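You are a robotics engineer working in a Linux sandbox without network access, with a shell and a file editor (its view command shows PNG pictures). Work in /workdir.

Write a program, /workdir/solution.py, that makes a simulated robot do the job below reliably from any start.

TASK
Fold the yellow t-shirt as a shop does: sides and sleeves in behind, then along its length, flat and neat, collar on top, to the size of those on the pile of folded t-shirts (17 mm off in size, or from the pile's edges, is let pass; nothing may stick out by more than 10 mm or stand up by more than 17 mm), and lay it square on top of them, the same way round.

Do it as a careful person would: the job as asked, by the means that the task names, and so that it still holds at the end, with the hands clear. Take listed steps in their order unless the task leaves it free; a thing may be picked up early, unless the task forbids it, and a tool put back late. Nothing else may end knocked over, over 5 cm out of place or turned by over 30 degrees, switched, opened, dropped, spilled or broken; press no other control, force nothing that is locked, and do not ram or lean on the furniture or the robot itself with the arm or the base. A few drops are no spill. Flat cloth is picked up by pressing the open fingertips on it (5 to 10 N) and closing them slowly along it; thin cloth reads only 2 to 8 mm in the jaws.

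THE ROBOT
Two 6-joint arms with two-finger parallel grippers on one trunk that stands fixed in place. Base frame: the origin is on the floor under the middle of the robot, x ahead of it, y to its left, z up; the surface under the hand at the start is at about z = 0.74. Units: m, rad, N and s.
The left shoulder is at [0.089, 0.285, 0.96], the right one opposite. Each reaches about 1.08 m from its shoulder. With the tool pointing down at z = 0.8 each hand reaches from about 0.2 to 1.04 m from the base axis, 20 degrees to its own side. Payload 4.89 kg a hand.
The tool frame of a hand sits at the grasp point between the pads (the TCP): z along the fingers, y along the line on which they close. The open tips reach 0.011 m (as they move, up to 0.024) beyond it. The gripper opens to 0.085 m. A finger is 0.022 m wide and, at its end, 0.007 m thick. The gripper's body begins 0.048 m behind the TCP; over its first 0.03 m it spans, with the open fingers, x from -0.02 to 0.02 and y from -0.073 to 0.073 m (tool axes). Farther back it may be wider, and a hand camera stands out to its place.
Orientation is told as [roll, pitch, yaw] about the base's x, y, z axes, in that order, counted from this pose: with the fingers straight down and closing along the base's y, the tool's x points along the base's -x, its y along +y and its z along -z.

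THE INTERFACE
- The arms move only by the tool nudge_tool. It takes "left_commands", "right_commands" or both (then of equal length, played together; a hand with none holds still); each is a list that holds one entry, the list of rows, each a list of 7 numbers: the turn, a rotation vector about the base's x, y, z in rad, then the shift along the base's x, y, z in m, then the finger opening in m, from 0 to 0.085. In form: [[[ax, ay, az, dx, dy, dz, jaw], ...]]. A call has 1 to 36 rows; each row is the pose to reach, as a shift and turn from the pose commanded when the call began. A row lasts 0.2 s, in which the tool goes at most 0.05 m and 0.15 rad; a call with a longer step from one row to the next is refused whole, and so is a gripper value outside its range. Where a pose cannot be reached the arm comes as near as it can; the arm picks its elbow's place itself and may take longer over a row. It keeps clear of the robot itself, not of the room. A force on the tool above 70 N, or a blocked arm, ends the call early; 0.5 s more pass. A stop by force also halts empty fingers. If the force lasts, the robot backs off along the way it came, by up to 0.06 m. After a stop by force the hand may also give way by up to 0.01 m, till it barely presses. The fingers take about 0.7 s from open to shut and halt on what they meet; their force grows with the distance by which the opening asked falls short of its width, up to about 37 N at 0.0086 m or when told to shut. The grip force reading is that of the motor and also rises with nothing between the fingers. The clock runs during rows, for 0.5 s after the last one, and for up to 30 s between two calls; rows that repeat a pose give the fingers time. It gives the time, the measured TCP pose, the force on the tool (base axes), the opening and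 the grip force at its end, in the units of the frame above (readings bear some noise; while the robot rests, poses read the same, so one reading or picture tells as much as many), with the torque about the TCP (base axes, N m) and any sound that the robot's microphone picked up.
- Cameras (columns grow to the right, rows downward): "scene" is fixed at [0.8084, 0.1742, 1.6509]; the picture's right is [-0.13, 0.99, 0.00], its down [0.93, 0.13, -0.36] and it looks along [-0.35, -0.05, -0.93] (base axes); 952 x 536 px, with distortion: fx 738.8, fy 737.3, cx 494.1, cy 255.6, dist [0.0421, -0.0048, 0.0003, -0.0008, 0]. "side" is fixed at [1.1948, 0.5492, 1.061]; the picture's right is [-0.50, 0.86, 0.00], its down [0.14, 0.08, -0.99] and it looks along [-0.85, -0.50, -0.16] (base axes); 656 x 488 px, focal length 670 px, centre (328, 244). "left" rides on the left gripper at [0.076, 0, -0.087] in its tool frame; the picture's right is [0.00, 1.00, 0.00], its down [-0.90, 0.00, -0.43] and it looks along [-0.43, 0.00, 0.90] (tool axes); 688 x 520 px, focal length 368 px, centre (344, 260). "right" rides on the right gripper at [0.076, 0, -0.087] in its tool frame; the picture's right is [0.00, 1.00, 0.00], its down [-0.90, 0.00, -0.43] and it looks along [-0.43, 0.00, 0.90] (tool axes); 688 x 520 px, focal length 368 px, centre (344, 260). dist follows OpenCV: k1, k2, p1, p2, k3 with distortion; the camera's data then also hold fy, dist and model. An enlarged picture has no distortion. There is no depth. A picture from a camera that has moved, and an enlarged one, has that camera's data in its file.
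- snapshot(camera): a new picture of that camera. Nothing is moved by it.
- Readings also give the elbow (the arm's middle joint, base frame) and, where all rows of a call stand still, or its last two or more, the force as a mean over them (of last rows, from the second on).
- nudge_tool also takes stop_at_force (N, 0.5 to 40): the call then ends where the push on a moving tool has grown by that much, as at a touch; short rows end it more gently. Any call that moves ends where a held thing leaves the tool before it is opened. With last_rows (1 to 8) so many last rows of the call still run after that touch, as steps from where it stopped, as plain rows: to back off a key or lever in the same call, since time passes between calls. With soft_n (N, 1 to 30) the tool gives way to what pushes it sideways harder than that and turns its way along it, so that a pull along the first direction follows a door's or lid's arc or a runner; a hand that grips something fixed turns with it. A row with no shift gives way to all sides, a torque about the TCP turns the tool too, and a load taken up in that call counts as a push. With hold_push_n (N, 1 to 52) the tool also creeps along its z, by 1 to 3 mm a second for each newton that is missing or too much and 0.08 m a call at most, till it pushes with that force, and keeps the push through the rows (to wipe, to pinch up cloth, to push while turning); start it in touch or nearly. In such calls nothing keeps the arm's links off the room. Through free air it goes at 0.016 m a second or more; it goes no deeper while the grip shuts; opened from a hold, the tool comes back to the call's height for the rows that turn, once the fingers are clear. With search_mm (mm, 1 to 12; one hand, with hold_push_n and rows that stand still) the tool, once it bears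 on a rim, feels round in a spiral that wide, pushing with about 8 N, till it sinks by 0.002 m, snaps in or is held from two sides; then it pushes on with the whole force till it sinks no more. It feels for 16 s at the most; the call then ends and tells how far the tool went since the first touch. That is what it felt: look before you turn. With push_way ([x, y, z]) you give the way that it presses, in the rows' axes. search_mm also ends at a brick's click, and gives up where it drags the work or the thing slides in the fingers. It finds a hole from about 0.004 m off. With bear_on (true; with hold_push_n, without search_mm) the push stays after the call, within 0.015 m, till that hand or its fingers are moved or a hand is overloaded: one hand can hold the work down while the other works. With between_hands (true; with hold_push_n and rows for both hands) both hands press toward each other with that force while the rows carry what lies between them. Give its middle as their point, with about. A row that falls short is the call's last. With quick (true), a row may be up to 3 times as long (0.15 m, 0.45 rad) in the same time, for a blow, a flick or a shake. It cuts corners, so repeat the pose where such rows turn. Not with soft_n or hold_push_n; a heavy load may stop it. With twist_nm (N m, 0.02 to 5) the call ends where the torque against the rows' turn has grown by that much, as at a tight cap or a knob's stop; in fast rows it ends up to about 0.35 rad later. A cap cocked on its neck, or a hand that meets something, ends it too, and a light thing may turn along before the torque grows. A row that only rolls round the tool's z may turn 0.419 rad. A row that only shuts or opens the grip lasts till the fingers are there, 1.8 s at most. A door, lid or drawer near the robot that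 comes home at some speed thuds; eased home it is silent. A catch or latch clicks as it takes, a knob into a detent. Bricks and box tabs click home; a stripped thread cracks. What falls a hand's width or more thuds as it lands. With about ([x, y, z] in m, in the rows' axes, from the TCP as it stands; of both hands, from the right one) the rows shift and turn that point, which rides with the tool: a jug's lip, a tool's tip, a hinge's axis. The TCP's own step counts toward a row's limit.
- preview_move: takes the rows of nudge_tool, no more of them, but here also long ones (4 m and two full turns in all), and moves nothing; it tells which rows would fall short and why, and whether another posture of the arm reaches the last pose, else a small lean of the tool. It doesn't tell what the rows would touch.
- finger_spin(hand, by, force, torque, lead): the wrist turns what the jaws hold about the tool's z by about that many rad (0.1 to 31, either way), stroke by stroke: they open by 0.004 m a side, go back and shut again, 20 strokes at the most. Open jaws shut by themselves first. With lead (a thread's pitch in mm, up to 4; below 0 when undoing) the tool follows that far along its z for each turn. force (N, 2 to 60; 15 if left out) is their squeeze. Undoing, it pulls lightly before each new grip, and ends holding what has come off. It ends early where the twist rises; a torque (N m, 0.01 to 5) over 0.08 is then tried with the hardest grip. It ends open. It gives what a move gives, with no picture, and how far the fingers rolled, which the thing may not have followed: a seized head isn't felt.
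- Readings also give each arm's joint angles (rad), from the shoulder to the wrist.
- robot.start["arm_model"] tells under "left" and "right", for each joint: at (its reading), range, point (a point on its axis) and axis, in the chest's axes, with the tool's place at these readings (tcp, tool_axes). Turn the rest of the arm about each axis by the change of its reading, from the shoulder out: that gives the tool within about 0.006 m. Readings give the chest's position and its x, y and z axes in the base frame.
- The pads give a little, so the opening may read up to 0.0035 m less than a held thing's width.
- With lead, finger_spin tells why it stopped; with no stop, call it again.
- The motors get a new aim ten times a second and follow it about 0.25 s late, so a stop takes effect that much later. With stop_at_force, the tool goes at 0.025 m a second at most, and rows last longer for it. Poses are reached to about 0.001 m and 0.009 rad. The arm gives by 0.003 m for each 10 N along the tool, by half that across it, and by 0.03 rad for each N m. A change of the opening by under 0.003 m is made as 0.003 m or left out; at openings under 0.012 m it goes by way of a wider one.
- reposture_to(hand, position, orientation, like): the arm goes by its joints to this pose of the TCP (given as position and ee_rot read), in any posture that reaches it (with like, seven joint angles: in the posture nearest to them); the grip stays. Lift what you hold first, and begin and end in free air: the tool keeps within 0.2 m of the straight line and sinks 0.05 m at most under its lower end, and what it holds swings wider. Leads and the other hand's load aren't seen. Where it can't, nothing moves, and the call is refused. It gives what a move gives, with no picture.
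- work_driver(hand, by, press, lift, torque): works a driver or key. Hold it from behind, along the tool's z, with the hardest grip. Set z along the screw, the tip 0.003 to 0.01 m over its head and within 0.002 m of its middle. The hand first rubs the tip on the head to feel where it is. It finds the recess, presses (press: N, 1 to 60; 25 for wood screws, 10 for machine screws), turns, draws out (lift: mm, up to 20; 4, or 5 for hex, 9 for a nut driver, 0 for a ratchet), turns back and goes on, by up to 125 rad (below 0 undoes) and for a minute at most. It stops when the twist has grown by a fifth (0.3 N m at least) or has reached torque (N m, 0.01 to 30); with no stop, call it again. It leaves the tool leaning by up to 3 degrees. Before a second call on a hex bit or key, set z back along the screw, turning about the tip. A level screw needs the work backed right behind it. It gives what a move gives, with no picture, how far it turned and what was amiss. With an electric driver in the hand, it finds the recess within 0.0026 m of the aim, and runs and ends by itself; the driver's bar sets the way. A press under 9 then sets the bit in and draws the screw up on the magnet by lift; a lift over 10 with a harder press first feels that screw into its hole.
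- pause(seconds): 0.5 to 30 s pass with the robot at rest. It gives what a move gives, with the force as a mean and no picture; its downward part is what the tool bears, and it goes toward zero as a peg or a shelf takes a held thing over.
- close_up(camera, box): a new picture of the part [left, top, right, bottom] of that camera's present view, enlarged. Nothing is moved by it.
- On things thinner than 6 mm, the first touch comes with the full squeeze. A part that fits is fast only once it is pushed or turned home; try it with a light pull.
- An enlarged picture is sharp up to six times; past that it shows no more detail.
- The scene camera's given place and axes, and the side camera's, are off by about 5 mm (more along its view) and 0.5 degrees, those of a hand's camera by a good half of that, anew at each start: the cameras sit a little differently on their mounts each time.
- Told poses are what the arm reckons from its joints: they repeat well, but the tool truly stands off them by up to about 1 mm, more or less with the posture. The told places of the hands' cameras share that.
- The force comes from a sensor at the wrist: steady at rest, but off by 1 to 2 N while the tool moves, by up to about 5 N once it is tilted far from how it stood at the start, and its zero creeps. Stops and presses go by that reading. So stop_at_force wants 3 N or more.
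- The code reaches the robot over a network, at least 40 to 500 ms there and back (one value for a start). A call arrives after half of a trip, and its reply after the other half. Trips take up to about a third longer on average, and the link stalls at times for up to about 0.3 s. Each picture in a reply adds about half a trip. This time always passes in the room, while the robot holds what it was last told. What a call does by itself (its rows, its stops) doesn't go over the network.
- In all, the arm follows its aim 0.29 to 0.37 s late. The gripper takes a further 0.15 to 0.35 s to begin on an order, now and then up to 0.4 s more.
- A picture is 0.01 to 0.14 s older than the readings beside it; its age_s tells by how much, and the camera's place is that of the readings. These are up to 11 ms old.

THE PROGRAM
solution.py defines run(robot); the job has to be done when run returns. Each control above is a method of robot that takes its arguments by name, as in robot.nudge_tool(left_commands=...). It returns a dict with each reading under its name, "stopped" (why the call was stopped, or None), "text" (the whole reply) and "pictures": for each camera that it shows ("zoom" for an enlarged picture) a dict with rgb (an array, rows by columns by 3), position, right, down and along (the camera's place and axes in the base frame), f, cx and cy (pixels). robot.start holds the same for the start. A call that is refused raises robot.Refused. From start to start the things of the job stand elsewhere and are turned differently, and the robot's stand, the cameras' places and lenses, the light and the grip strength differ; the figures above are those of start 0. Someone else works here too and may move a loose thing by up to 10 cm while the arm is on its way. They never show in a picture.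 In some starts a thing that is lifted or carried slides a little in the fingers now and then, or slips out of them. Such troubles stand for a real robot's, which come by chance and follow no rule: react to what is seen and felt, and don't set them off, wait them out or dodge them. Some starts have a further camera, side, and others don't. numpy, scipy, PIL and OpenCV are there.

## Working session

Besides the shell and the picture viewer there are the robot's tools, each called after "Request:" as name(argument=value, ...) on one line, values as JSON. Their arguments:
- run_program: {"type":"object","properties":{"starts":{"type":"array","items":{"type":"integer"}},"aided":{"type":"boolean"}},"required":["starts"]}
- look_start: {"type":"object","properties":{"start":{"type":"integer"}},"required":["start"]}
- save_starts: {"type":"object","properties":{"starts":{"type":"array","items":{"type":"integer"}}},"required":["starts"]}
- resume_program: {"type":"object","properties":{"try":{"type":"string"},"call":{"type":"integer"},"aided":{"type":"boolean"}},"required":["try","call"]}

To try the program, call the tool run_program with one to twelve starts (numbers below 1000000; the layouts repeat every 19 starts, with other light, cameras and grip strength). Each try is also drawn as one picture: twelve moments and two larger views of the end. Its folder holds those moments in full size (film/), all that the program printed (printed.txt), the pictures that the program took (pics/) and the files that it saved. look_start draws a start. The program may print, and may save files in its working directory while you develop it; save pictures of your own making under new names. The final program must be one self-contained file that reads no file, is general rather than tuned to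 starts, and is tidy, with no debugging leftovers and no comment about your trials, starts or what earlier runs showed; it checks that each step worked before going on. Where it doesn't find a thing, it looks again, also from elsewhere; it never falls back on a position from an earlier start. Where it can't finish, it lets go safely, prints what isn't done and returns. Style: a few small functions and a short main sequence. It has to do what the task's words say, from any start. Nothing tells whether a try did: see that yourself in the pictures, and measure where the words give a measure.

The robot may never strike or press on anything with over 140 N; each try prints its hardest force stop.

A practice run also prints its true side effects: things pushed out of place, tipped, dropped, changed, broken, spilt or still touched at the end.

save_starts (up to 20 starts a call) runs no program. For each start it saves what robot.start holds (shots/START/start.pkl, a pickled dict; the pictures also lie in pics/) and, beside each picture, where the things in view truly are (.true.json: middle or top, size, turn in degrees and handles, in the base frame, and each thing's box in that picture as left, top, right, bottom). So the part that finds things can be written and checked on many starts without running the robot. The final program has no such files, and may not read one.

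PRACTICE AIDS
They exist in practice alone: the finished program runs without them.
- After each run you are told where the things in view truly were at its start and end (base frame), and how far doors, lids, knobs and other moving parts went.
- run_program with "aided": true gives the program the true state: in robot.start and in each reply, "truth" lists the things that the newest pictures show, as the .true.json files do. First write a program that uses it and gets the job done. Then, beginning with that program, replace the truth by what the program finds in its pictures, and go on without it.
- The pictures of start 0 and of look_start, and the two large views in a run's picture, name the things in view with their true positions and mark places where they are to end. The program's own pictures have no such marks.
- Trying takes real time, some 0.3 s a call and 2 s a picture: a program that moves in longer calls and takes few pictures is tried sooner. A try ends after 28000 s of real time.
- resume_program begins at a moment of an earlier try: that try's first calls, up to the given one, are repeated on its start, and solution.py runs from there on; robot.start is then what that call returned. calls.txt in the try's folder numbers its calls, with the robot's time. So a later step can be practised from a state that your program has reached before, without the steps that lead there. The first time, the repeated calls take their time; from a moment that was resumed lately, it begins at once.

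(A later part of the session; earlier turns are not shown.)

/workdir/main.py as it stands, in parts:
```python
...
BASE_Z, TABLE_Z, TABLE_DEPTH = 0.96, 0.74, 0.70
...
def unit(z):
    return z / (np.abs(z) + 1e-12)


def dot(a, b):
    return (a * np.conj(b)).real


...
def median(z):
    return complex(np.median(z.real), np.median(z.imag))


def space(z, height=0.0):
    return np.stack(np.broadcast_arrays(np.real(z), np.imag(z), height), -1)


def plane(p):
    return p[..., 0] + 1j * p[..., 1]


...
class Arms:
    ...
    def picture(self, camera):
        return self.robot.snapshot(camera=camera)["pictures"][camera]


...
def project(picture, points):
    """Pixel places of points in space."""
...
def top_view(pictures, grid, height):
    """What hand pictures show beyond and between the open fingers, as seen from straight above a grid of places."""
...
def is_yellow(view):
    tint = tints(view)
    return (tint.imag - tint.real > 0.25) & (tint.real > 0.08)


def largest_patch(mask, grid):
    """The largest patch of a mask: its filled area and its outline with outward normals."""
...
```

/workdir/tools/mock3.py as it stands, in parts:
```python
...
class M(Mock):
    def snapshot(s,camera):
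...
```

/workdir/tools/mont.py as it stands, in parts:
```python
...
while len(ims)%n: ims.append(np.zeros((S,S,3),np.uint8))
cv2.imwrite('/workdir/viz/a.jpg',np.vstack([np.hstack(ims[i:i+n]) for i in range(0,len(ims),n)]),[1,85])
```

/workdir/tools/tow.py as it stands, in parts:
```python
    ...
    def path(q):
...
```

```bash
cd /workdir; sed -n 1230,1560p main.py; cat tools/hooks.py
```

```text
def fold_or_move(arms, strip, pile, choosy):
    """Folds the strip's collar end over its hem, to the pile's length, or else slides it to where that goes better."""
    collar = fit_collar(strip.patch, strip.place(strip.length / 2), strip.up).place
    shoulders = [(strip.edge_toward(1, 1j * side * SHOULDER_SPOT.imag) - collar) / strip.up for side in (1, -1)]
    plan = easiest(arms, length_folds(arms.table, pile, collar, strip.up, shoulders))
    if not plan or choosy and plan[0] > 2 * EASY:
        offsets = arms.table.place(np.add.outer(np.arange(0.2, 0.43, 0.02), 1j * np.arange(0.09, 0.37, 0.03))).ravel() - strip.centre
        shifts = [(10 * abs(offset), 1, offset) for offset in offsets if pile.distance(strip.patch.points + offset).min() > 0.02]
        for _, offset in better_shifts(arms, pile, collar, strip.up, shifts)[:1]:
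            return slide(arms, plan_press(arms, strip.centre, strip.centre + offset + 0.017 * unit(offset), strip.up, 0.0))
    return fold(arms, plan)


def is_folded(bundle, pile):
    return (bundle.face_up and bundle.sticks_out() < 0.025
            and abs(bundle.length - pile.length) < 0.04 and abs(bundle.width - pile.width) < 0.03)


def flaws(bundle, pile, slack=0.0):
    """What is amiss with the fold, given some slack for what towing and patting will still smooth out."""
    found = {"does not show its front and collar": not (bundle.face_up and bundle.shows_collar()),
             "is not of the pile's size": max(abs(bundle.length - pile.length), abs(bundle.width - pile.width)) > SIZE_LIMIT,
             "has a part that sticks out": bundle.sticks_out() > STICK_OUT_LIMIT + slack,
             "has a part that stands up": bundle.stands_up > STAND_UP_LIMIT + 2 * slack}
    return [flaw for flaw, is_so in found.items() if is_so]


def look_over(arms, place, up, base):
    """The bundle near a place and on a base level, with its highest spot and how far that stands up."""
    pictures = [look_down_on(arms, place, aside) for aside in (-0.05, 0.05)]
    grid = place + up * np.add.outer(np.arange(0.2, -0.2, -0.001), 1j * np.arange(0.2, -0.2, -0.001))
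    view = top_view(pictures, grid, base + 0.017)
    patch = largest_patch(is_yellow(view), grid)
    if not patch or patch.area < 0.02:
        raise Setback("the t-shirt is not where it should be")
    bundle = Bundle(view, grid, patch)
    inner = cv2.erode(patch.filled.astype(np.uint8), np.ones((15, 15))) > 0
    heights = relief(pictures, grid, base + np.arange(0.0, 0.065, 0.0015))[inner]
    bundle.peak, bundle.stands_up = grid[inner][heights.argmax()], heights.max() - np.median(heights)
    return bundle


def fold_length(arms, strip, pile):
    """Folds the strip along its length; gives the bundle, which lies face up."""
    for attempt in range(6):
        with recovering(arms):
            fold_or_move(arms, strip, pile, attempt == 0)
        bundle = see_bundle(arms)
        if is_folded(bundle, pile):
            return look_over(arms, bundle.centre, bundle.up, 0.0)
        strip = Box(bundle.patch, strip.up)
        if strip.length < 0.38:
            break
    raise Setback("the collar end does not fold over")


def make_bundle(arms, pile):
    """Spreads the shirt out and folds it, keeping the hands off the pile."""
    arms.table.obstacle = pile
    try:
        return fold_length(arms, fold_sides(arms, spread(arms, pile), pile), pile)
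    finally:
        arms.table.obstacle = None


# ---------------------------------------------------------------- onto the pile

# The held fold's way up onto the pile: the part of the way that is still to go, and its height over the pile.
CLIMB = [(0.78, 0.046), (0.65, 0.076), (0.45, 0.094), (0.2, 0.094), (0.085, 0.071), (0.026, 0.046), (0.0, 0.024)]
BALANCE = -0.015  # the spot on the bundle by which it slides without turning


def far_side(table, pile):
    return 1j * pile.up * np.sign(dot(1j * pile.up, table.along))


def plan_tow(arms, edge, outward, end, pull, height):
    """The easiest way, if any, to take the bundle by its fold and to tow that to an end on top of the pile."""
    options = []
    for hand, ahead in product(HANDS, (1j * outward, -1j * outward)):
        closing = scooping_rows(hand, edge, outward, ahead, 0.022)
        yaw, run_up = closing[0][3] + np.angle(pull / outward), dot(end - edge, pull)
        climb = [pose(end - part * run_up * pull, height + above, yaw, -(0.1 + 0.3 * part) * pull) for part, above in CLIMB]
        path = closing + [moved(closing[-1], 0.02 * outward, 0.015)] + climb
        awry = max(length(within_reach(hand, path) - path).max(), abs(dot(plane(closing[0][4:6]), ahead)))
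        if awry < 0.3:
            options.append((5 * awry, {hand: path}, len(closing)))
    return easiest(arms, options)


def plan_shift(arms, bundle, goal, up):
    """A slide, if any, that takes the bundle to a goal and turns its collar a given way."""
    return plan_press(arms, bundle.place(BALANCE), goal + BALANCE * up, bundle.up, 0.006, np.angle(up / bundle.up))


def plan_stacking(arms, bundle, pile):
    """Where the pile has to come for a hand to tow the bundle onto it, where the bundle waits meanwhile, and its run-up."""
    def apart(a, b):
        return np.all((np.abs(dot(a - b, up)) > 0.245) | (np.abs(dot(a - b, side)) > 0.205))

    table, up, side, choices = arms.table, pile.up, far_side(arms.table, pile), []
    for nearer, forward, run_up, aside in product(np.arange(0, 0.4, 0.04), (0, 0.05, 0.1, 0.15), (0.31, 0.29, 0.27), (0, 0.09, 0.18, 0.27)):
        depot = pile.centre - nearer * side - forward * up
        start = depot + run_up * up
        wait = start - aside * (side + 0.12 * up)
        clear = apart(wait, np.linspace(pile.centre, depot)) and apart(np.linspace(wait, start), depot)
        clear = clear and np.abs(np.linspace(bundle.centre, wait) - pile.centre).min() > min(0.3, abs(bundle.centre - pile.centre) - 0.01)
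        on_table = table.local(depot).imag > min(0.13, table.local(pile.centre).imag - 0.001) and table.local(np.r_[start, wait]).imag.max() < 0.56
        reach = min(strain(h, start, 0.85) for h in HANDS)
        if clear and on_table and reach < 1.5:
            moves = 0.1 * np.count_nonzero([nearer + forward, nearer, forward, aside])
            choices.append((moves + nearer + forward + 0.2 * aside - 3 * run_up + 0.1 * reach, depot, wait, run_up))
    for _, depot, wait, run_up in sorted(choices, key=lambda choice: choice[0]):
        start, fold_end = depot + run_up * up, (0.006 - pile.length / 2) * up
        if (plan_tow(arms, start + fold_end + 0.015 * up, -up, depot + fold_end, -up, pile.height)
                and plan_shift(arms, bundle, wait, up) and plan_press(arms, wait, start, up, 0.006)):
            return depot, wait, run_up
    raise Unable("the pile is out of reach")


def draw_pile(arms, pile, depot):
    """Draws the pile nearer, pressing on it so firmly that its shirts keep together."""
    near = -0.02 * far_side(arms.table, pile)
    slide(arms, plan_press(arms, pile.centre + near, depot + near, pile.up, pile.height - 0.002), 16)


def push_back(arms, pile, home, see):
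    """Pushes the pile back to its place, the fingertips against the edge of its lowest shirt, looking anew after each push."""
    for _ in range(4):
        gap = home - pile.centre
        normal, half = max((far_side(arms.table, pile), pile.width / 2), (pile.up, pile.length / 2), key=lambda face: dot(gap, face[0]))
        if abs(gap) < 0.02 or dot(gap, normal) < 0.012:
            break
        way = normal * (1 + 1j * np.clip(np.tan(np.angle(gap / normal)), -0.35, 0.35))
        distance = dot(gap, normal)
        with recovering(arms):
            shovel(arms, pile.centre + way * (np.array([-0.04, 0, distance + 0.005, distance - 0.03]) - half), 0.002, normal, OPEN, [0.012, 0.02, 0.02])
            pile.centre += distance * way
        pile = see(pile)
    return pile


def tow(arms, bundle, pile):
    """Tows the bundle by its fold onto the pile that lies ahead of it."""
    edge = bundle.edge_toward(-1)
    end = pile.place(0.006 - bundle.length / 2)
    plan = plan_tow(arms, edge, -bundle.up, end, -pile.up, pile.height)
    if not plan:
        raise Setback("the pile is out of reach from where the t-shirt lies")
    ((hand, path),), shut = plan[1].items(), plan[2]
    pinch(arms, {hand: path[0]}, {hand: path[1:shut]})
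    arms.move({hand: path[shut:]}, 0.045)
    let_go(arms, {hand: -0.02 * pile.up})


def bring_onto(arms, pile):
    """Lines bundle and pile up within reach and tows the one onto the other; gives the pile, and whether that has worked."""
    plan = None
    for step in range(14):
        with recovering(arms):
            bundle = see_bundle(arms)
            if not pile.distance(bundle.centre):
                return pile, True
            if pile.distance(bundle.patch.points).min() > 0.005:
                pile = see_pile(arms)
            if not is_folded(bundle, pile):
                break
            depot, wait, run_up = plan or plan_stacking(arms, bundle, pile)
            slack, plan = 0.021 + 0.002 * step, None
            goal = pile.place(run_up) if abs(pile.centre - depot) < slack else wait
            if abs(goal - bundle.centre) + 0.1 * abs(np.angle(pile.up / bundle.up)) > slack:
                slide(arms, plan_shift(arms, bundle, goal, pile.up))
            elif goal == wait:
                draw_pile(arms, pile, depot)
            else:
                tow(arms, bundle, pile)
            plan = depot, wait, run_up
    return pile, False


def see_stacked(arms, pile):
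    return look_over(arms, pile.centre, pile.up, pile.height + 0.005)


def misfit(bundle, pile):
    """How far the bundle's corners are from the pile's, along or across it."""
    corners = np.array([1 + 1j, 1 - 1j, -1 + 1j, -1 - 1j]) / 2
    off = np.subtract(*(box.place(corners.real * box.length + 1j * corners.imag * box.width) for box in (bundle, pile))) / pile.up
    return max(np.abs(off.real).max(), np.abs(off.imag).max())


def lies_square(bundle, pile):
    """Whether the bundle lies the way the pile does and reaches to its edges all round."""
    outline = (bundle.patch.points - pile.centre) / pile.up
    ends = [dot(outline, way).max() - half for way, half in zip((1, 1j, -1, -1j), (pile.length / 2, pile.width / 2) * 2)]
    return np.abs(ends).max() < SIZE_LIMIT and abs(np.angle(bundle.up / pile.up)) < 0.14


def settle(arms, pile):
    """Pats the bundle on the pile flat and nudges it square; gives it as it then lies."""
    with recovering(arms):
        pat(arms, pile.place(0.026 - pile.length / 2), 1j * pile.up, pile.height + 0.006)
    for step in range(8):
        bundle = see_stacked(arms, pile)
        off, turn = pile.centre - bundle.centre, np.angle(pile.up / bundle.up)
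        if step > 3 and lies_square(bundle, pile) and bundle.stands_up < STAND_UP_LIMIT - 0.004:
            return bundle
        with recovering(arms):
            if misfit(bundle, pile) > 0.012 and (abs(off) > 0.008 or abs(turn) > 0.1):
                place = bundle.place(BALANCE)
                slide(arms, plan_press(arms, place, place + off + 0.005 * unit(off), bundle.up, pile.height + 0.008, 2 * turn * (abs(turn) > 0.1)))
            elif bundle.stands_up > 0.007:
                spot = (bundle.peak - bundle.centre) / bundle.up
                pat(arms, bundle.place(complex(np.clip(spot.real, -0.09, 0.075), np.clip(spot.imag, -0.07, 0.07))), pile.up, pile.height + 0.006)
            else:
                return bundle
    return see_stacked(arms, pile)


def stack(arms, place):
    """Lays the bundle square on the pile and leaves that in its place; gives the pile and what is amiss."""
    def follow(pile):
        top = see_stacked(arms, pile)
        pile.up = top.up / turn
        pile.centre = top.centre - offset * pile.up
        return pile

    pile = see_pile(arms)
    home = place if abs(pile.centre - place) < 0.04 else pile.centre
    pile, landed = bring_onto(arms, pile)
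    if not landed:
        push_back(arms, pile, home, lambda _: see_pile(arms))
        raise Setback("the folded t-shirt does not come onto the pile")
    bundle = settle(arms, pile)
    amiss = ["the t-shirt " + flaw for flaw in flaws(bundle, pile)] + ["the t-shirt does not lie square on the pile"] * (not lies_square(bundle, pile))
    offset, turn = (bundle.centre - pile.centre) / pile.up, bundle.up / pile.up
    pile = push_back(arms, pile, home, follow)
    if abs(pile.centre - home) > 0.045:
        raise Unable("the pile is not back in its place")
    return pile, amiss


def take_off(arms, pile):
    """Lifts the shirt off the pile by its chest and puts it down on the free part of the table."""
    for _ in range(3):
        with recovering(arms):
            spot = pile.place(0.03)
            hand = press(arms, plan_press(arms, spot, spot, pile.up, pile.height, opening=0.05), 7)[0]
            arms.play({hand: closing_rows(arms.aim[hand], 1j * np.exp(1j * arms.aim[hand][3]))})
            arms.move({hand: [moved(arms.aim[hand], rise=0.3)]})
            put_down(arms)
        if pile.distance(see_bundle(arms).centre) > 0.05:
            return
    raise Unable("the t-shirt is not folded well and does not come off the pile")


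# ---------------------------------------------------------------- the job

def do_job(arms):
    """Folds the shirt and stacks it, anew if that does not come out well."""
    place = None
    for chances_left in range(4, -1, -1):
        with recovering(arms):
            pile = see_pile(arms)
            place = place or pile.centre
            amiss = flaws(make_bundle(arms, pile), pile, 0.006)
            if amiss and chances_left:
                raise Setback("the fold " + " and ".join(amiss))
            pile, amiss = stack(arms, place)
            if not amiss:
                return
            if chances_left < 2:
                raise Unable("; ".join(amiss))
            take_off(arms, pile)
    raise Unable("the t-shirt does not come to lie folded on the pile")


def run(robot):
    pictures = [robot.start["pictures"][camera] for camera in ("scene", *HANDS)]
    arms = Arms(robot, Table(pictures))
    if not arms.table.is_clear:
        with recovering(arms):
            arms.table = Table([*pictures, look_back(arms)])
    try:
        do_job(arms)
    except Unable as reason:
        print("Not done:", reason)
    with recovering(arms):
        travel(arms, {})
import sys,time,os,re,json; sys.path.insert(0,'/workdir')
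import numpy as np, cv2, main
from main import *
def say(*a):
    with open('log.txt','a') as f: print(*a,file=f)
main.print=lambda *a:say('   PRINT',*a)
def start_no(): return int(re.findall(r'start(\d+)',os.getcwd())[-1])
def start_data(i=None):
    import pickle
    return pickle.load(open(f'/workdir/shots/{(start_no() if i is None else i)%19}/start.pkl','rb'))
def saved_table(i=None):
    s=start_data(i); return Table([s['pictures'][c] for c in ('scene','left','right')])
class Capped(Exception): pass
S=SimpleNamespace(n=0,k=0,truth={},t0=time.time(),arms=None,cap=2300)
def keep(r):
    for t in (r.get('truth') or []): S.truth[t['name']]=t
def truth(name):
    for n,t in S.truth.items():
        if name in n: return t
def caller():
    f=sys._getframe(2); out=[]
    while f and len(out)<6:
        n=f.f_code.co_name
        if n not in('play','move','picture','<lambda>','call','run','<genexpr>','<listcomp>','<module>','wrapped') and not n.startswith('_'): out.append(n)
        f=f.f_back
    return '<'.join(out[:3])
class Logged:
    def __init__(s,r):
        s.r=r; s.start=r.start; s.Refused=r.Refused; keep(r.start); say('begin',time.ctime())
    def __getattr__(s,name):
        def call(**kw):
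            if time.time()-S.t0>S.cap: say('TIME CAP'); raise Capped()
            t1=time.time(); r=getattr(s.r,name)(**kw); S.n+=1; keep(r); t=truth('yellow')
            if name=='nudge_tool':
                say(f"[{S.n} t={r.get('clock')} w={time.time()-S.t0:.0f}] {caller()}",*[f"| {h[0]} {r[h+'_position']} F{r[h+'_force']} j{r[h+'_gripper_width']}" for h in HANDS if h+'_commands' in kw],(r.get('stopped') or '')[:110])
            elif name=='preview_move': say(f'[{S.n} w={time.time()-S.t0:.0f}] preview {time.time()-t1:.1f}s',caller(),r['text'][:12]); 'short' in r['text'] and say('   PREVIEW',caller(),re.sub(r'(\d+, )+','',r['text'])[:130]); return r
            else: say(f'[{S.n}] {name}',kw,caller())
            if t and name!='nudge_tool': say('      K',t.get('own_corners'),'n',t.get('neck'),'top',t['top_z'],'open',t.get('lies_open'),'c',t.get('centre'))
            return r
        return call
def save(name,rgb):
    S.k+=1; cv2.imwrite(f'top{S.k:02d}_{name}.png',rgb[...,::-1])
def px(grid,z):
    a=(z-grid[0,0]); return int(round(dot(a,grid[0,1]-grid[0,0])/abs(grid[0,1]-grid[0,0])**2)),int(round(dot(a,grid[1,0]-grid[0,0])/abs(grid[1,0]-grid[0,0])**2))
def wrap(owner,name,after=None,before=None):
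    f=getattr(owner,name)
    def wrapped(*a,**k):
        if before: before(*a,**k)
        r=f(*a,**k)
        if after: after(r,*a,**k)
        return r
    setattr(owner,name,wrapped)
def _shirt(r,s,view,grid,patch,before=None):
    im=view.copy()
    for q,m in list(zip(s.neck+s.up*PATTERN.points,s.met))[::3]: cv2.circle(im,px(grid,q),2,(0,255,0) if m>.5 else (255,0,0),-1)
    cv2.putText(im,'%d %s'%(s.match,'%.1f'%s.unevenness()),(90,1070),0,1.3,(0,255,255),2)
    save('shirt',im[380:,40:720])
    say('   SHIRT area %.3f up %s score %.0f uneven %.2f collar %.2f at %s dir %.0f'%(patch.area,s.face_up,s.match,s.unevenness(),s.collar.match,np.round(S.arms.table.local(s.collar.place-.21*s.up if s.match>145 else s.centre),3),np.degrees(np.angle(np.conj(s.up/S.arms.table.along)))))
wrap(Shirt,'__init__',_shirt)
def _seen(r,*a,**k): S.view,S.grid=r[:2]
wrap(main,'see_yellow',_seen)
def _arms(r,s,*a): S.arms=s
wrap(Arms,'__init__',_arms)
def _plan(arms,plan):
    t=arms.table; say('   PLAN cost %.2f end %s forward %.0f grips'%(plan.cost,np.round(t.local(plan.end),3),np.degrees(np.angle(np.conj(plan.forward/t.along)))),{h:(complex(np.round(t.local(plane(q)),3)),q[3:6].round(2).tolist()) for h,q in plan.grips.items()})
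wrap(main,'lay_out',before=_plan)
def _pp(r,arms,a,b,along,level,turn=0.,**k): S.way,S.turn=[a,b],turn
wrap(main,'plan_press',_pp)
def _slide(arms,plan,force=4): say('   SLIDE',np.round(arms.table.local(np.array(S.way)),2),round(S.turn,2),force,plan and {h:'lean %.2f'%length(np.array(p)[:,4:6]).max() for h,p in plan[1].items()})
wrap(main,'slide',before=_slide)
def _pinch(arms,grips,out): say('   PINCH',{h:(complex(np.round(arms.table.local(plane(q)),3)),'lean %.2f'%length(q[4:6])) for h,q in grips.items()})
wrap(main,'pinch',before=_pinch)
def _pile(p,arms): S.pile=p; say('   PILE',np.round(p.centre,3),'local',np.round(arms.table.local(p.centre),3),'yaw %.1f size %.3f %.3f h %.3f'%(np.degrees(np.angle(p.up/1j)),p.length,p.width,p.height))
wrap(main,'see_pile',_pile)
def show_box(b,name,other=None):
    c=b if other is None else other
    g=c.centre+c.up*np.add.outer(np.arange(1,-1,-1/250),1j*np.arange(1,-1,-1/250))*(0.24 if b.length>0.3 else 0.16)
    rows,cols=(((g-S.grid[0,0])/(e-S.grid[0,0])).real.astype(np.float32) for e in (S.grid[1,0],S.grid[0,1]))
    im=cv2.remap(S.view,cols,rows,cv2.INTER_CUBIC); cv2.imwrite(f'raw{S.k+1:02d}_{name}.jpg',im[...,::-1])
    for x,col in ((b,(0,255,0)),(other,(255,0,0))):
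        if x is not None: cv2.polylines(im,[np.array([px(g,x.place(a*x.length/2+1j*k*x.width/2)) for a,k in ((1,1),(1,-1),(-1,-1),(-1,1))])],True,col,1)
    t=truth('yellow'); top=t['top_z'] if t else 0
    cv2.putText(im,'%.0fx%.0f out %.0f top %.0f'%(1000*b.length,1000*b.width,1000*b.sticks_out(),1000*(top-.74)),(5,490),0,0.9,(0,0,255),2)
    save(name,im); say('   BOX',name,'%.3f x %.3f out %.0f'%(b.length,b.width,1000*b.sticks_out()),'extent',np.round([b.outline.real.min(),b.outline.imag.min(),b.outline.imag.max()],3),'top %.3f'%top,'local',np.round(S.arms.table.local(b.centre),3))
wrap(main,'fold_sides',lambda r,*a:show_box(r,'strip'))
wrap(main,'fold_length',lambda r,*a:show_box(r,'bundle'))
def marks(name,b):
    t=truth('yellow')
    if not t: return
    P=np.array(t['own_corners']+[t['neck']]); z=(plane(P)-b.centre)/b.up
    say('   MARKS',name,*['%s(%.0f,%.0f,%.0f)'%(n,1000*w.real,1000*w.imag,1000*(h-.74)) for n,w,h in zip('hem hem cuff cuff neck'.split(),z,P[:,2])])
def _topview(r,pictures,grid,height): S.last=(r,grid)
wrap(main,'top_view',_topview)
def _relief(r,*a): S.relief=r
wrap(main,'relief',_relief)
def _over(b,arms,place,up,base):
    S.view,S.grid=S.last; ground=.041*(base>0); inner=cv2.erode(b.patch.filled.astype(np.uint8), np.ones((15, 15))) > 0; R=S.relief-ground
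    im=cv2.applyColorMap(np.clip(R/.05*255,0,255).astype(np.uint8),cv2.COLORMAP_JET)*b.patch.filled[...,None]; cv2.circle(im,px(S.grid,b.peak),6,(255,255,255),2)
    t=truth('yellow'); top=1000*(t['top_z']-.74-ground) if t else 0
    cv2.putText(im,'pk %.0f med %.0f true %.0f'%(1000*R[inner].max(),1000*np.median(R[inner]),top),(55,345),0,.7,(255,255,255),2); save('relief',im[50:350,50:350,::-1])
    say('   RELIEF peak %.0f at %s med %.0f true %.0f'%(1000*R[inner].max(),np.round(1000*(b.peak-b.centre)/b.up),1000*np.median(R[inner]),top))
wrap(main,'look_over',_over)
def _stacked(b,arms,p):
    show_box(b,'onpile',p)
    say('   RESULT off',np.round(1000*(b.centre-p.centre)/p.up,1),'turn %.1f'%np.degrees(np.angle(b.up/p.up)),'misfit %.0f'%(1000*misfit(b,p)),'square',lies_square(b,p),'up %.0f'%(1000*b.stands_up),flaws(b,p)); marks('onpile',b); piles('stacked')
wrap(main,'see_stacked',_stacked)
wrap(main,'shovel',before=lambda arms,places,*a:say('   SHOVEL',np.round(arms.table.local(places[[0,-1]]),2)))
def _lined(arms,b,p): say('   TOW from',np.round(1000*(b.centre-p.centre)/p.up),'turn %.1f'%np.degrees(np.angle(b.up/p.up)))
wrap(main,'tow',before=_lined)
wrap(main,'see_bundle',lambda b,arms:(show_box(b,'lined'),marks('lined',b)))
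wrap(main,'stack',lambda r,*a:say('   STACKED',r[1]))
wrap(main,'take_off',before=lambda *a:say('   TAKEOFF'))
def _tow(r,arms,b,p,*a): side_at(arms.robot,p.centre,0.79,0.17,'landed')
wrap(main,'tow',_tow)
def piles(name):
    say('   PILES',name,[(n.split()[1],t.get('centre'),t.get('yaw')) for n,t in S.truth.items() if 'folded' in n])
    b,y=truth('blue'),truth('yellow')
    if b and y and name=='stacked':
        up=1j*np.exp(1j*np.radians(b['yaw'])); z=(plane(np.array([y['centre'],y['neck']]))-plane(np.array(b['centre'])))/up; say('   TRUE middle,neck on blue',np.round(1000*z),'blue',b['centre'][:2],b['yaw'])
wrap(main,'settle',lambda r,arms,p:(side_at(arms.robot,p.centre,0.79,0.17,'end'),piles('settled')))
wrap(main,'see_pile',lambda *a:piles('seen'))
wrap(main,'plan_stacking',lambda r,arms,b,p:say('   DEPOT',np.round(arms.table.local(np.array(r[:2])),3),r[2]))
def why(arms,paths,start=None):
    rows=timed(start or arms.aim,paths); B={}; out={}
    for h in HANDS:
        span,roll,B[h]=posture(h,rows[h])
        out[h]=dict(span=span.max().round(3),roll=abs(roll).max().round(2),wall=(TABLE_DEPTH-arms.table.local(plane(B[h])).imag-RADII).min().round(3),table=((B[h][:,5:,2]-RADII[5:]).min()-TABLE_Z).round(3))
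    ap=length(B['left'][:,:,None]-B['right'][:,None])-RADII[:,None]-RADII
    return {h:{k:float(v) for k,v in o.items()} for h,o in out.items()},float(ap.min().round(3)),[int(i) for i in np.unravel_index(ap.argmin(),ap.shape)]
def _easiest(r,arms,options):
    if r is None:
        rest={h:rest_pose(arms,h) for h in HANDS}; S.quiet or say('   NO OPTION of',len(options))
        for o in sorted(options,key=lambda o:o[0])[:0 if S.quiet else 2]: say('   WHY',list(o[1]),why(arms,{h:p[1:] for h,p in o[1].items()},{**rest,**{h:p[0] for h,p in o[1].items()}}))
wrap(main,'easiest',_easiest)
_move=Arms.move
def move(s,paths,*a,**k):
    try: return _move(s,paths,*a,**k)
    except Setback as e:
        if 'no room' in str(e): say('   NOROOM',caller(),why(s,paths),'from',{h:s.aim[h].round(2).tolist() for h in HANDS},'now %.3f'%clearance(s.pose,s.table),'to',{h:p[-1].round(2).tolist() for h,p in paths.items()})
        raise
Arms.move=move
main.watch=lambda arms,place,name:side_at(arms.robot,place,0.79,0.17,name)
def side_at(robot,place,z,size=0.22,name='side'):
    p=robot.start['pictures'].get('side')
    if p is None: return
    c,r=project(p,space(np.array([place]),z)); w=p['f']*size/length(space(place,z)-p['position']); H,W=p['rgb'].shape[:2]
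    box=[int(np.clip(c[0]-w,0,W-20)),int(np.clip(r[0]-w*.75,0,H-20)),int(np.clip(c[0]+w,20,W)),int(np.clip(r[0]+w*.75,20,H))]
    try: save('v'+name,robot.close_up(camera='side',box=box)['pictures']['zoom']['rgb'])
    except robot.Refused as e: say('refused',e)
def sweep(pictures,grid,low,high,step=0.0015,win=7):
    hs=np.arange(low,high,step); score=[]
    for h in hs:
        V=[]
        for p in pictures:
            g=cv2.remap(p['rgb'].astype(np.float32).sum(2),*project(p,space(grid,TABLE_Z+h)),cv2.INTER_LINEAR)
            g=cv2.GaussianBlur(g,(0,0),0.8)-cv2.GaussianBlur(g,(0,0),3); V.append(g/np.sqrt(cv2.GaussianBlur(g*g,(0,0),win/2)+0.3))
        score.append(cv2.GaussianBlur(sum(a*b for a,b in zip(V,V[1:])),(0,0),win/2))
    score=np.array(score); return hs[score.argmax(0)],score.max(0)/(len(pictures)-1)
def parts(rows,table):
    out={}; balls={}
    for h in HANDS:
        span,roll,balls[h]=posture(h,rows[h]); wrist=balls[h][:,WRIST]
        ob=np.hypot(np.maximum(0,wrist[...,0]-BEAM_FRONT),np.maximum(0,wrist[...,2]-BEAM_TOP))
        d=dict(reach=10*(ARM_SPAN+.006-span),near=span-LEAST_SPAN,roll=.3*(3-abs(roll)),wall=(TABLE_DEPTH-table.local(plane(balls[h])).imag-RADII).min(1),
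               table=(balls[h][:,5:,2]-RADII[5:]).min(1)-TABLE_Z+.003,beam=(np.minimum(ob,abs(plane(wrist)-MAST)-.03)-RADII[WRIST]).min(1),
               shoulder=(length(wrist[:,:,None]-balls[h][:,None,SHOULDER])-RADII[WRIST][:,None]-RADII[SHOULDER]).min((1,2)),axis=abs(plane(wrist[:,8])-BASE[h])-.18)
        out.update({h[0]+'.'+k:v for k,v in d.items()})
        if table.obstacle: out[h[0]+'.pile']=(np.hypot(table.obstacle.distance(plane(wrist)),np.maximum(0,wrist[...,2]-TABLE_Z-table.obstacle.height-.01))-RADII[WRIST]).min(1)+.012
    out['arms']=(length(balls['left'][:,:,None]-balls['right'][:,None])-RADII[:,None]-RADII).min((1,2))
    return ' '.join('%s %.3f@%.1f'%(k,v.min(),v.argmin()/len(v)) for k,v in out.items() if v.min()<.024)

S.quiet=0
def _bs(r,arms,pile,collar,up,shifts):
    t=arms.table; d=lambda c,u:(complex(np.round(t.local(c-.21*u),3)),round(float(np.degrees(np.angle(t.along/u)))),round(float(folding_cost(arms,pile,c,u)),1))
    say('   SHIFTS now',d(collar,up),'of',len(shifts),[d(sp*collar+o,sp*up) for sp,o in r[:3]])
wrap(main,'better_shifts',_bs)
wrap(main,'plan_side_fold',lambda r,arms,shirt,*a:r[2] and say('   TOWFOLD to',np.round(arms.table.local(r[1]*(shirt.collar.place-.21*shirt.up)+r[2]),3),'turn %.0f'%-np.degrees(np.angle(r[1]))))
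wrap(Table,'__init__',lambda r,t,p:say('   TABLE',np.round(t.corner,3),'%.1f support %.1f'%(np.degrees(np.angle(t.along)),t.support)))
def go(robot,cap=2300):
    S.cap=cap
    try: main.run(Logged(robot))
    except Capped: pass
wrap(main,'fold',before=lambda arms,p:p and say('   FOLD cost %.1f'%p[0],{h[0]:round(float(dot(plane(within_reach(h,q[-2])[0][4:6]),p[2][h][1])),2) for h,q in p[1].items()}))
```

```bash
cd /workdir; for r in 048_start62 048_start65; do grep -n -B4 "fell short" runs/$r/log.txt | grep -v "^.*K \[" | cut -c1-260; done; cat tools/lg.sh
```

```text
30-[16 t=28.6 w=54] pinch<lay_out<spread | l [0.6739, -0.3562, 0.7673] F[0.7, 0.1, 3.9] j0.0354 | r [0.5471, -0.5405, 0.7657] F[-0.4, -0.2, 6.1] j0.0343 
31-[17 t=30.5 w=120] pinch<lay_out<spread | l [0.668, -0.3726, 0.769] F[1.3, 1.0, 5.6] j0.0041 | r [0.5605, -0.5303, 0.7673] F[-1.2, -0.3, 7.9] j0.0027 
32-[18 t=33.5 w=198] lay_out<spread<make_bundle | l [0.3431, -0.4144, 1.1428] F[1.3, 0.0, 0.2] j0.0037 | r [0.3616, -0.6131, 1.1436] F[0.0, -0.2, -0.2] j0.0027 
33-[19 t=37.1 w=230] lay_out<spread<make_bundle | l [0.3387, -0.3481, 1.1445] F[0.3, -0.4, 0.2] j0.0031 | r [0.3659, -0.6575, 1.144] F[-0.3, 0.3, -0.3] j0.0027 
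34:   PRINT Setback: a hand fell short of its aim
200-[115 t=134.8 w=716] travel<pinch<lay_out | l [0.4104, -0.3404, 0.8729] F[-0.1, 0.1, 0.4] j0.0367 | r [0.4332, -0.6343, 0.8728] F[0.9, 0.7, -1.9] j0.0367 
201-[116 t=136.6 w=721] pinch<lay_out<spread | l [0.4114, -0.3415, 0.7651] F[-0.3, 0.6, 4.9] j0.0371 | r [0.4323, -0.6344, 0.764] F[0.2, 1.4, 1.4] j0.0371 
202-[117 t=138.5 w=749] pinch<lay_out<spread | l [0.4283, -0.3479, 0.7672] F[-1.1, 0.2, 5.5] j0.0032 | r [0.4467, -0.6238, 0.7659] F[-1.1, -0.3, 4.8] j0.0024 
203-[118 t=141.6 w=817] lay_out<spread<make_bundle | l [0.3119, -0.3312, 1.1528] F[-0.6, -0.2, -1.0] j0.0028 | r [0.2958, -0.6228, 1.1407] F[2.0, -0.7, -1.4] j0.0024 
204:   PRINT Setback: a hand fell short of its aim
#!/bin/bash
# lg.sh RUN_ST [n]
grep -v "^\[\|   K \|WHY\|PILES\|MARKS\|NO OPTION\|PINCH\|^begin" runs/${1/_/_start}/log.txt | sed 's/grips.*//' | cut -c4-${3:-150} | uniq -c | sed 's/^ *1 //' | head -${2:-70}
```

```bash
cd /workdir; tools/lg.sh 048_63 200 170 | grep -v PREVIEW | tail -60
```

```text
TABLE (0.23+0.05j) 0.0 support 9.6
PILE (0.955-0.184j) local (0.725+0.234j) yaw -171.0 size 0.230 0.189 h 0.034
SHIRT area 0.035 up False score 100 uneven 13.77 collar 0.57 at (0.347+0.147j) dir 52
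PLAN cost 0.39 end (0.24+0.27j) forward 170 
SHIRT area 0.107 up False score 211 uneven 6.24 collar 0.75 at (0.319+0.243j) dir 37
PLAN cost 0.41 end (0.18+0.29j) forward 165 
SHIRT area 0.142 up True score 334 uneven 0.68 collar 0.92 at (0.296+0.261j) dir 168
PLAN cost 1.93 end (0.44+0.27j) forward -5 
SHIRT area 0.144 up False score 336 uneven 0.55 collar 0.93 at (0.318+0.284j) dir -4
SHIFTS now ((0.318+0.284j), -4, 4.5) of 200 [((0.34+0.114j), 4, 0.6), ((0.337+0.134j), 3, 0.6), ((0.337+0.133j), 10, 0.4)]
TOWFOLD to (0.34+0.114j) turn 8
FOLD cost 1.1 {'l': 0.11, 'r': 0.6}
SHIRT area 0.114 up False score 229 uneven 2.59 collar 0.92 at (0.333+0.133j) dir 3
FOLD cost 1.0 {'r': 0.14, 'l': 0.6}
SHIRT area 0.079 up False score 110 uneven 6.12 collar 0.63 at (0.321+0.123j) dir 9
BOX strip 0.435 x 0.189 out 4 extent [-0.219 -0.097  0.096] top 0.787 local (0.326+0.125j)
FOLD cost 0.6 {'l': 0.6, 'r': 0.6}
BOX lined 0.218 x 0.191 out 2 extent [-0.11  -0.097  0.097] top 0.779 local (0.175+0.125j)
RELIEF peak 34 at (31+78j) med 24 true 39
BOX bundle 0.220 x 0.192 out 2 extent [-0.111 -0.098  0.098] top 0.779 local (0.174+0.125j)
PILE (0.957-0.184j) local (0.727+0.234j) yaw -171.5 size 0.232 0.190 h 0.030
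BOX lined 0.218 x 0.191 out 2 extent [-0.11  -0.098  0.097] top 0.779 local (0.175+0.125j)
PILE (0.956-0.184j) local (0.726+0.234j) yaw -170.8 size 0.231 0.189 h 0.032
DEPOT [0.726+0.234j 0.498+0.511j] 0.27
SLIDE [0.19+0.13j 0.77+0.49j] 1.75 4 {'right': 'lean 0.13'}
BOX lined 0.215 x 0.195 out 5 extent [-0.11  -0.1    0.101] top 0.780 local (0.763+0.499j)
PILE (0.988-0.192j) local (0.758+0.242j) yaw -136.7 size 0.229 0.189 h 0.034
SLIDE [0.76+0.48j 0.49+0.5j ] 0.58 4 {'right': 'lean 0.10'}
BOX lined 0.216 x 0.190 out 5 extent [-0.11  -0.097  0.098] top 0.779 local (0.5+0.509j)
PILE (0.988-0.192j) local (0.758+0.242j) yaw -136.6 size 0.229 0.188 h 0.034
SLIDE [0.74+0.26j 0.71+0.25j] 0.0 16 {'right': 'lean 0.16'}
BOX lined 0.216 x 0.190 out 5 extent [-0.11  -0.097  0.098] top 0.779 local (0.5+0.509j)
PILE (0.962-0.185j) local (0.732+0.235j) yaw -137.4 size 0.229 0.188 h 0.034
SLIDE [0.49+0.5j  0.9 +0.42j] -0.0 4 None
PRINT Setback: a spot to press on is out of reach
BOX lined 0.216 x 0.190 out 5 extent [-0.11  -0.097  0.098] top 0.779 local (0.5+0.509j)
PILE (0.963-0.185j) local (0.733+0.235j) yaw -137.9 size 0.230 0.189 h 0.032
DEPOT [0.615+0.343j 0.809+0.558j] 0.29
SLIDE [0.49+0.5j  0.8 +0.55j] -0.01 4 {'right': 'lean 0.38'}
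BOX lined 0.215 x 0.193 out 6 extent [-0.112 -0.098  0.101] top 0.778 local (0.803+0.553j)
PILE (0.962-0.185j) local (0.732+0.235j) yaw -137.4 size 0.229 0.188 h 0.034
SLIDE [0.72+0.25j 0.6 +0.36j] 0.0 16 {'right': 'lean 0.06'}
BOX lined 0.215 x 0.192 out 6 extent [-0.112 -0.098  0.101] top 0.778 local (0.803+0.553j)
PILE (0.844-0.292j) local (0.614+0.342j) yaw -137.4 size 0.229 0.188 h 0.034
TOW from (283-3j) turn -0.6
E CAP
```

```bash
cd /workdir; ls runs/048_start62 | head -8; sed -n 17,21p runs/048_start62/calls.txt | cut -c1-400; grep -n "PLAN" runs/048_start62/log.txt | head -2; sed -n 117,120p runs/048_start65/calls.txt | cut -c1-400;  sed -n 185,200p runs/048_start65/log.txt | cut -c1-250
```

```text
calls.txt
film
film.png
log.txt
pics
printed.txt
raw08_strip.jpg
raw09_lined.jpg
17 30.5 s nudge_tool
18 33.5 s nudge_tool
19 37.1 s nudge_tool
20 39.5 s nudge_tool
21 41.0 s nudge_tool
27:   PLAN cost 1.69 end (0.5+0.27j) forward -6 grips {'left': ((0.44+0.149j), [-0.34, 0.39, -0.19]), 'right': ((0.306+0.328j), [-0.87, 0.03, 0.05])}
49:   PLAN cost 0.36 end (0.46+0.29j) forward 4 grips {'left': ((0.184+0.111j), [-0.51, -0.02, -0.04]), 'right': ((0.16+0.486j), [-0.0, 0.0, 0.05])}
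117 138.5 s nudge_tool
118 141.6 s nudge_tool
119 144.5 s nudge_tool
120 146.0 s nudge_tool
[105 t=112.6 w=661] lay_out<spread<make_bundle | l [0.811, -0.2762, 1.1439] F[-1.5, -3.4, -1.0] j0.0032 | r [0.8458, -0.6284, 1.1527] F[1.1, 0.4, -1.8] j0.0024 
[106 t=116.1 w=683] lay_out<spread<make_bundle | l [0.4114, -0.3155, 0.7701] F[0.4, -3.0, -0.3] j0.0028 | r [0.4425, -0.6699, 0.7701] F[1.0, -0.8, -0.4] j0.0024 
[107 t=117.8 w=692] let_go<lay_out<spread | l [0.4118, -0.3158, 0.7768] F[-1.1, -1.7, -0.6] j0.0199 | r [0.4428, -0.6698, 0.7775] F[1.1, -2.3, -1.1] j0.0203 
[108 t=119.5 w=698] let_go<lay_out<spread | l [0.3824, -0.2853, 0.8667] F[-0.5, -1.2, -0.4] j0.0199 | r [0.4187, -0.7043, 0.8673] F[0.4, -1.7, 0.7] j0.0203 
[109 w=698] preview 0.4s can_follow<free_way<travel every row is
[110 t=125.5 w=703] travel<survey<see_yellow | l [0.4067, 0.6571, 1.085] F[-0.1, 0.5, -0.2] j0.0199 | r [0.5063, -0.5418, 1.1633] F[1.9, 0.2, -0.2] j0.0847 
[111] snapshot {'camera': 'right'} survey<see_yellow<see_shirt
      K [[0.801, -0.597, 0.742], [0.759, -0.289, 0.753], [0.44, -0.251, 0.741], [0.514, -0.639, 0.765]] n [0.39, -0.496, 0.742] top 0.767 open 0.9 c [0.571, -0.471, 0.744]
[112 t=127.2 w=706] travel<survey<see_yellow | l [0.4069, 0.6571, 1.085] F[0.2, 0.3, 0.5] j0.0199 | r [0.4933, -0.5422, 1.1646] F[0.3, 0.3, 0.0] j0.0847 
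[113] snapshot {'camera': 'right'} survey<see_yellow<see_shirt
      K [[0.801, -0.597, 0.742], [0.759, -0.289, 0.753], [0.44, -0.251, 0.741], [0.514, -0.639, 0.765]] n [0.39, -0.496, 0.742] top 0.767 open 0.9 c [0.571, -0.471, 0.744]
   SHIRT area 0.139 up True score 266 uneven 0.84 collar 0.62 at (0.302+0.204j) dir 171
[114 w=712] preview 1.9s can_follow<can_do<plan_lay every row is
   PLAN cost 15.01 end (0.42+0.25j) forward 5 grips {'left': ((0.134+0.079j), [-1.94, 0.05, -0.02]), 'right': ((0.156+0.372j), [-0.88, 0.04, 0.03])}
   PINCH {'left': ((0.134+0.079j), 'lean 0.05'), 'right': ((0.156+0.372j), 'lean 0.05')}
[115 t=134.8 w=716] travel<pinch<lay_out | l [0.4104, -0.3404, 0.8729] F[-0.1, 0.1, 0.4] j0.0367 | r [0.4332, -0.6343, 0.8728] F[0.9, 0.7, -1.9] j0.0367 
```

```bash
cd /workdir; grep -H "RELIEF" runs/04*/log.txt | sed 's/runs.//; s/.log.txt: *RELIEF//; s/_start/_/' | awk '{printf "%s | ", $0; if (NR%2==0) print ""}' | cut -c1-170; ls runs/048_start64/pics | tail -20 | tr '\n' ' '; grep -n "RELIEF" -B8 runs/048_start64/log.txt | grep snapshot
```

```text
044_1 peak 32 at (-5+79j) med 18 true 38 | 044_1 peak 40 at (-13+79j) med 26 true 39 | 
044_1 peak 35 at (-34-69j) med 26 true 33 | 044_1 peak 33 at (-34-68j) med 24 true 33 | 
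044_10 peak 33 at (-45+77j) med 24 true 40 | 044_10 peak 30 at (39+29j) med 22 true 36 | 
044_10 peak 30 at (36+30j) med 22 true 36 | 044_10 peak 30 at (40+30j) med 22 true 36 | 
044_12 peak 46 at (-29+49j) med 38 true 42 | 044_12 peak 40 at (-17+50j) med 30 true 38 | 
044_12 peak 40 at (-12+50j) med 30 true 38 | 044_12 peak 40 at (-11+57j) med 31 true 38 | 
044_12 peak 40 at (-16+56j) med 30 true 38 | 044_12 peak 37 at (-11+49j) med 28 true 38 | 
044_2 peak 50 at (-54+83j) med 26 true 52 | 044_7 peak 44 at (-28+78j) med 24 true 48 | 
044_7 peak 46 at (-29+76j) med 22 true 50 | 044_7 peak 33 at (-14+74j) med 19 true 37 | 
044_7 peak 33 at (-2-41j) med 22 true 36 | 044_7 peak 33 at (-60+80j) med 20 true 36 | 
045_57 peak 39 at (5+9j) med 32 true 39 | 045_57 peak 31 at (-23-68j) med 22 true 36 | 
045_57 peak 28 at (10+15j) med 20 true 32 | 045_57 peak 28 at (-79-63j) med 20 true 33 | 
045_57 peak 26 at (-37+78j) med 18 true 31 | 045_57 peak 26 at (15+14j) med 18 true 31 | 
045_57 peak 32 at (80-4j) med 20 true 31 | 045_60 peak 36 at (-67-66j) med 26 true 41 | 
045_60 peak 31 at (-63-64j) med 22 true 38 | 045_60 peak 30 at (-54-66j) med 20 true 37 | 
045_60 peak 30 at (17+32j) med 20 true 34 | 045_60 peak 28 at (33+19j) med 20 true 32 | 
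045_60 peak 28 at (26+24j) med 20 true 32 | 045_60 peak 27 at (31+21j) med 19 true 32 | 
045_61 peak 39 at (-38-54j) med 30 true 42 | 045_61 peak 37 at (-28-57j) med 27 true 39 | 
045_61 peak 34 at 1j med 25 true 36 | 045_61 peak 31 at (2-21j) med 25 true 35 | 
045_61 peak 37 at (-1-21j) med 30 true 35 | 045_62 peak 48 at (-66+49j) med 30 true 55 | 
045_62 peak 45 at (46+68j) med 22 true 41 | 045_62 peak 38 at (-69+50j) med 23 true 41 | 
045_62 peak 33 at (-61-61j) med 23 true 35 | 045_62 peak 33 at (1-0j) med 22 true 36 | 
045_62 peak 33 at (-61+59j) med 22 true 36 | 048_62 peak 34 at (-50-26j) med 24 true 39 | 
048_63 peak 34 at (31+78j) med 24 true 39 | 048_64 peak 62 at (13-78j) med 24 true 40 | 
048_75 peak 40 at (-56-82j) med 26 true 43 | 
136_right.json 136_right.png 138_right.json 138_right.png 140_right.json 140_right.png 142_right.json 142_right.png 145_right.json 145_right.png 147_right.json 147_right.png 160_right.json 160_right.png 162_right.json 162_right.png 177_right.json 177_right.png 179_right.json 179_right.png 162-[104] snapshot {'camera': 'right'} look_down_on<look_over<fold_length
165-[106] snapshot {'camera': 'right'} look_down_on<look_over<fold_length
```

```bash
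cd /workdir; cat > /tmp/rel.py <<'E'
import sys,json,re,glob; sys.path.insert(0,'/workdir')
import numpy as np, cv2, main
from main import *
def load(run,n):
    f=glob.glob(f'runs/{run}/pics/{n:03d}_*.png')[0]; d=json.load(open(f[:-4]+'.json')); d['rgb']=cv2.imread(f)[...,::-1].copy(); return d
def rel(pictures, grid, heights):
    def grain(picture, height):
        light = cv2.remap(picture["rgb"].sum(2).astype(np.float32), *project(picture, space(grid, TABLE_Z + height)), cv2.INTER_LINEAR)
        fine = np.tensordot(parallax, np.gradient(gaussian_filter(light, 0.9) - gaussian_filter(light, 3)), 1)
        return fine / np.sqrt(gaussian_filter(fine ** 2, 3.5) + 0.3)
    baseline = unit(plane(np.subtract(pictures[0]["position"], pictures[1]["position"])))
    parallax = dot(unit(np.array([grid[1, 0], grid[0, 1]]) - grid[0, 0]), baseline)
    return np.array([gaussian_filter(grain(pictures[0], height) * grain(pictures[1], height), 6) for height in heights])
out=[]
for run in sys.argv[1:]:
    L=open(f'runs/{run}/log.txt').read().split('\n'); sn=[]; c=None; k=0
    for l in L:
        m=re.match(r'\[(\d+)\] snapshot.*look_over',l)
        if m: sn.append(int(m[1])); base=0.0 if 'fold_length' in l else .038
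        m=re.search(r' c \[([-\d.]+), ([-\d.]+)',l)
        if m: c=complex(float(m[1]),float(m[2]))
        if 'RELIEF' in l and k<2:
            k+=1
            P=[load(run,n) for n in sn[-2:]]
            grid=c+np.add.outer(np.arange(.16,-.16,-.001),1j*np.arange(.16,-.16,-.001)); view=top_view(P,grid,base+.017); patch=largest_patch(is_yellow(view),grid)
            hs=base+np.arange(0,.065,.0015); A=rel(P,grid,hs); inner=cv2.erode(patch.filled.astype(np.uint8), np.ones((15, 15))) > 0
            H=hs[A.argmax(0)]-base; Q=A.max(0); R=grey_opening(H,13)
            res=[]
            for th in (0,.35,.45,.55):
                R2=grey_opening(np.where(Q>th*np.median(Q[inner])/.8,H,np.median(H[inner])),13); res.append(round(1000*R2[inner].max()))
            print(run,l.strip(),'medQ %.2f'%np.median(Q[inner]),'Q at peak %.2f'%Q[inner][R[inner].argmax()],res)
            jet=lambda x:cv2.applyColorMap(np.clip(x*255,0,255).astype(np.uint8),cv2.COLORMAP_JET)*patch.filled[...,None]
            out.append(np.vstack([view[...,::-1],jet(H/.06),jet(Q)]))
cv2.imwrite('viz/a.jpg',np.hstack(out[:5]))
E
python3 /tmp/rel.py 048_start64 044_start2 045_start62 048_start75 044_start7 2>&1 | tail -12
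```

```text
Traceback (most recent call last):
  File "/tmp/rel.py", line 24, in <module>
    P=[load(run,n) for n in sn[-2:]]
       ~~~~^^^^^^^
  File "/tmp/rel.py", line 5, in load
    f=glob.glob(f'runs/{run}/pics/{n:03d}_*.png')[0]; d=json.load(open(f[:-4]+'.json')); d['rgb']=cv2.imread(f)[...,::-1].copy(); return d
      ~~~~~~~~~~~~~~~~~~~~~~~~~~~~~~~~~~~~~~~~~~~^^^
IndexError: list index out of range
```

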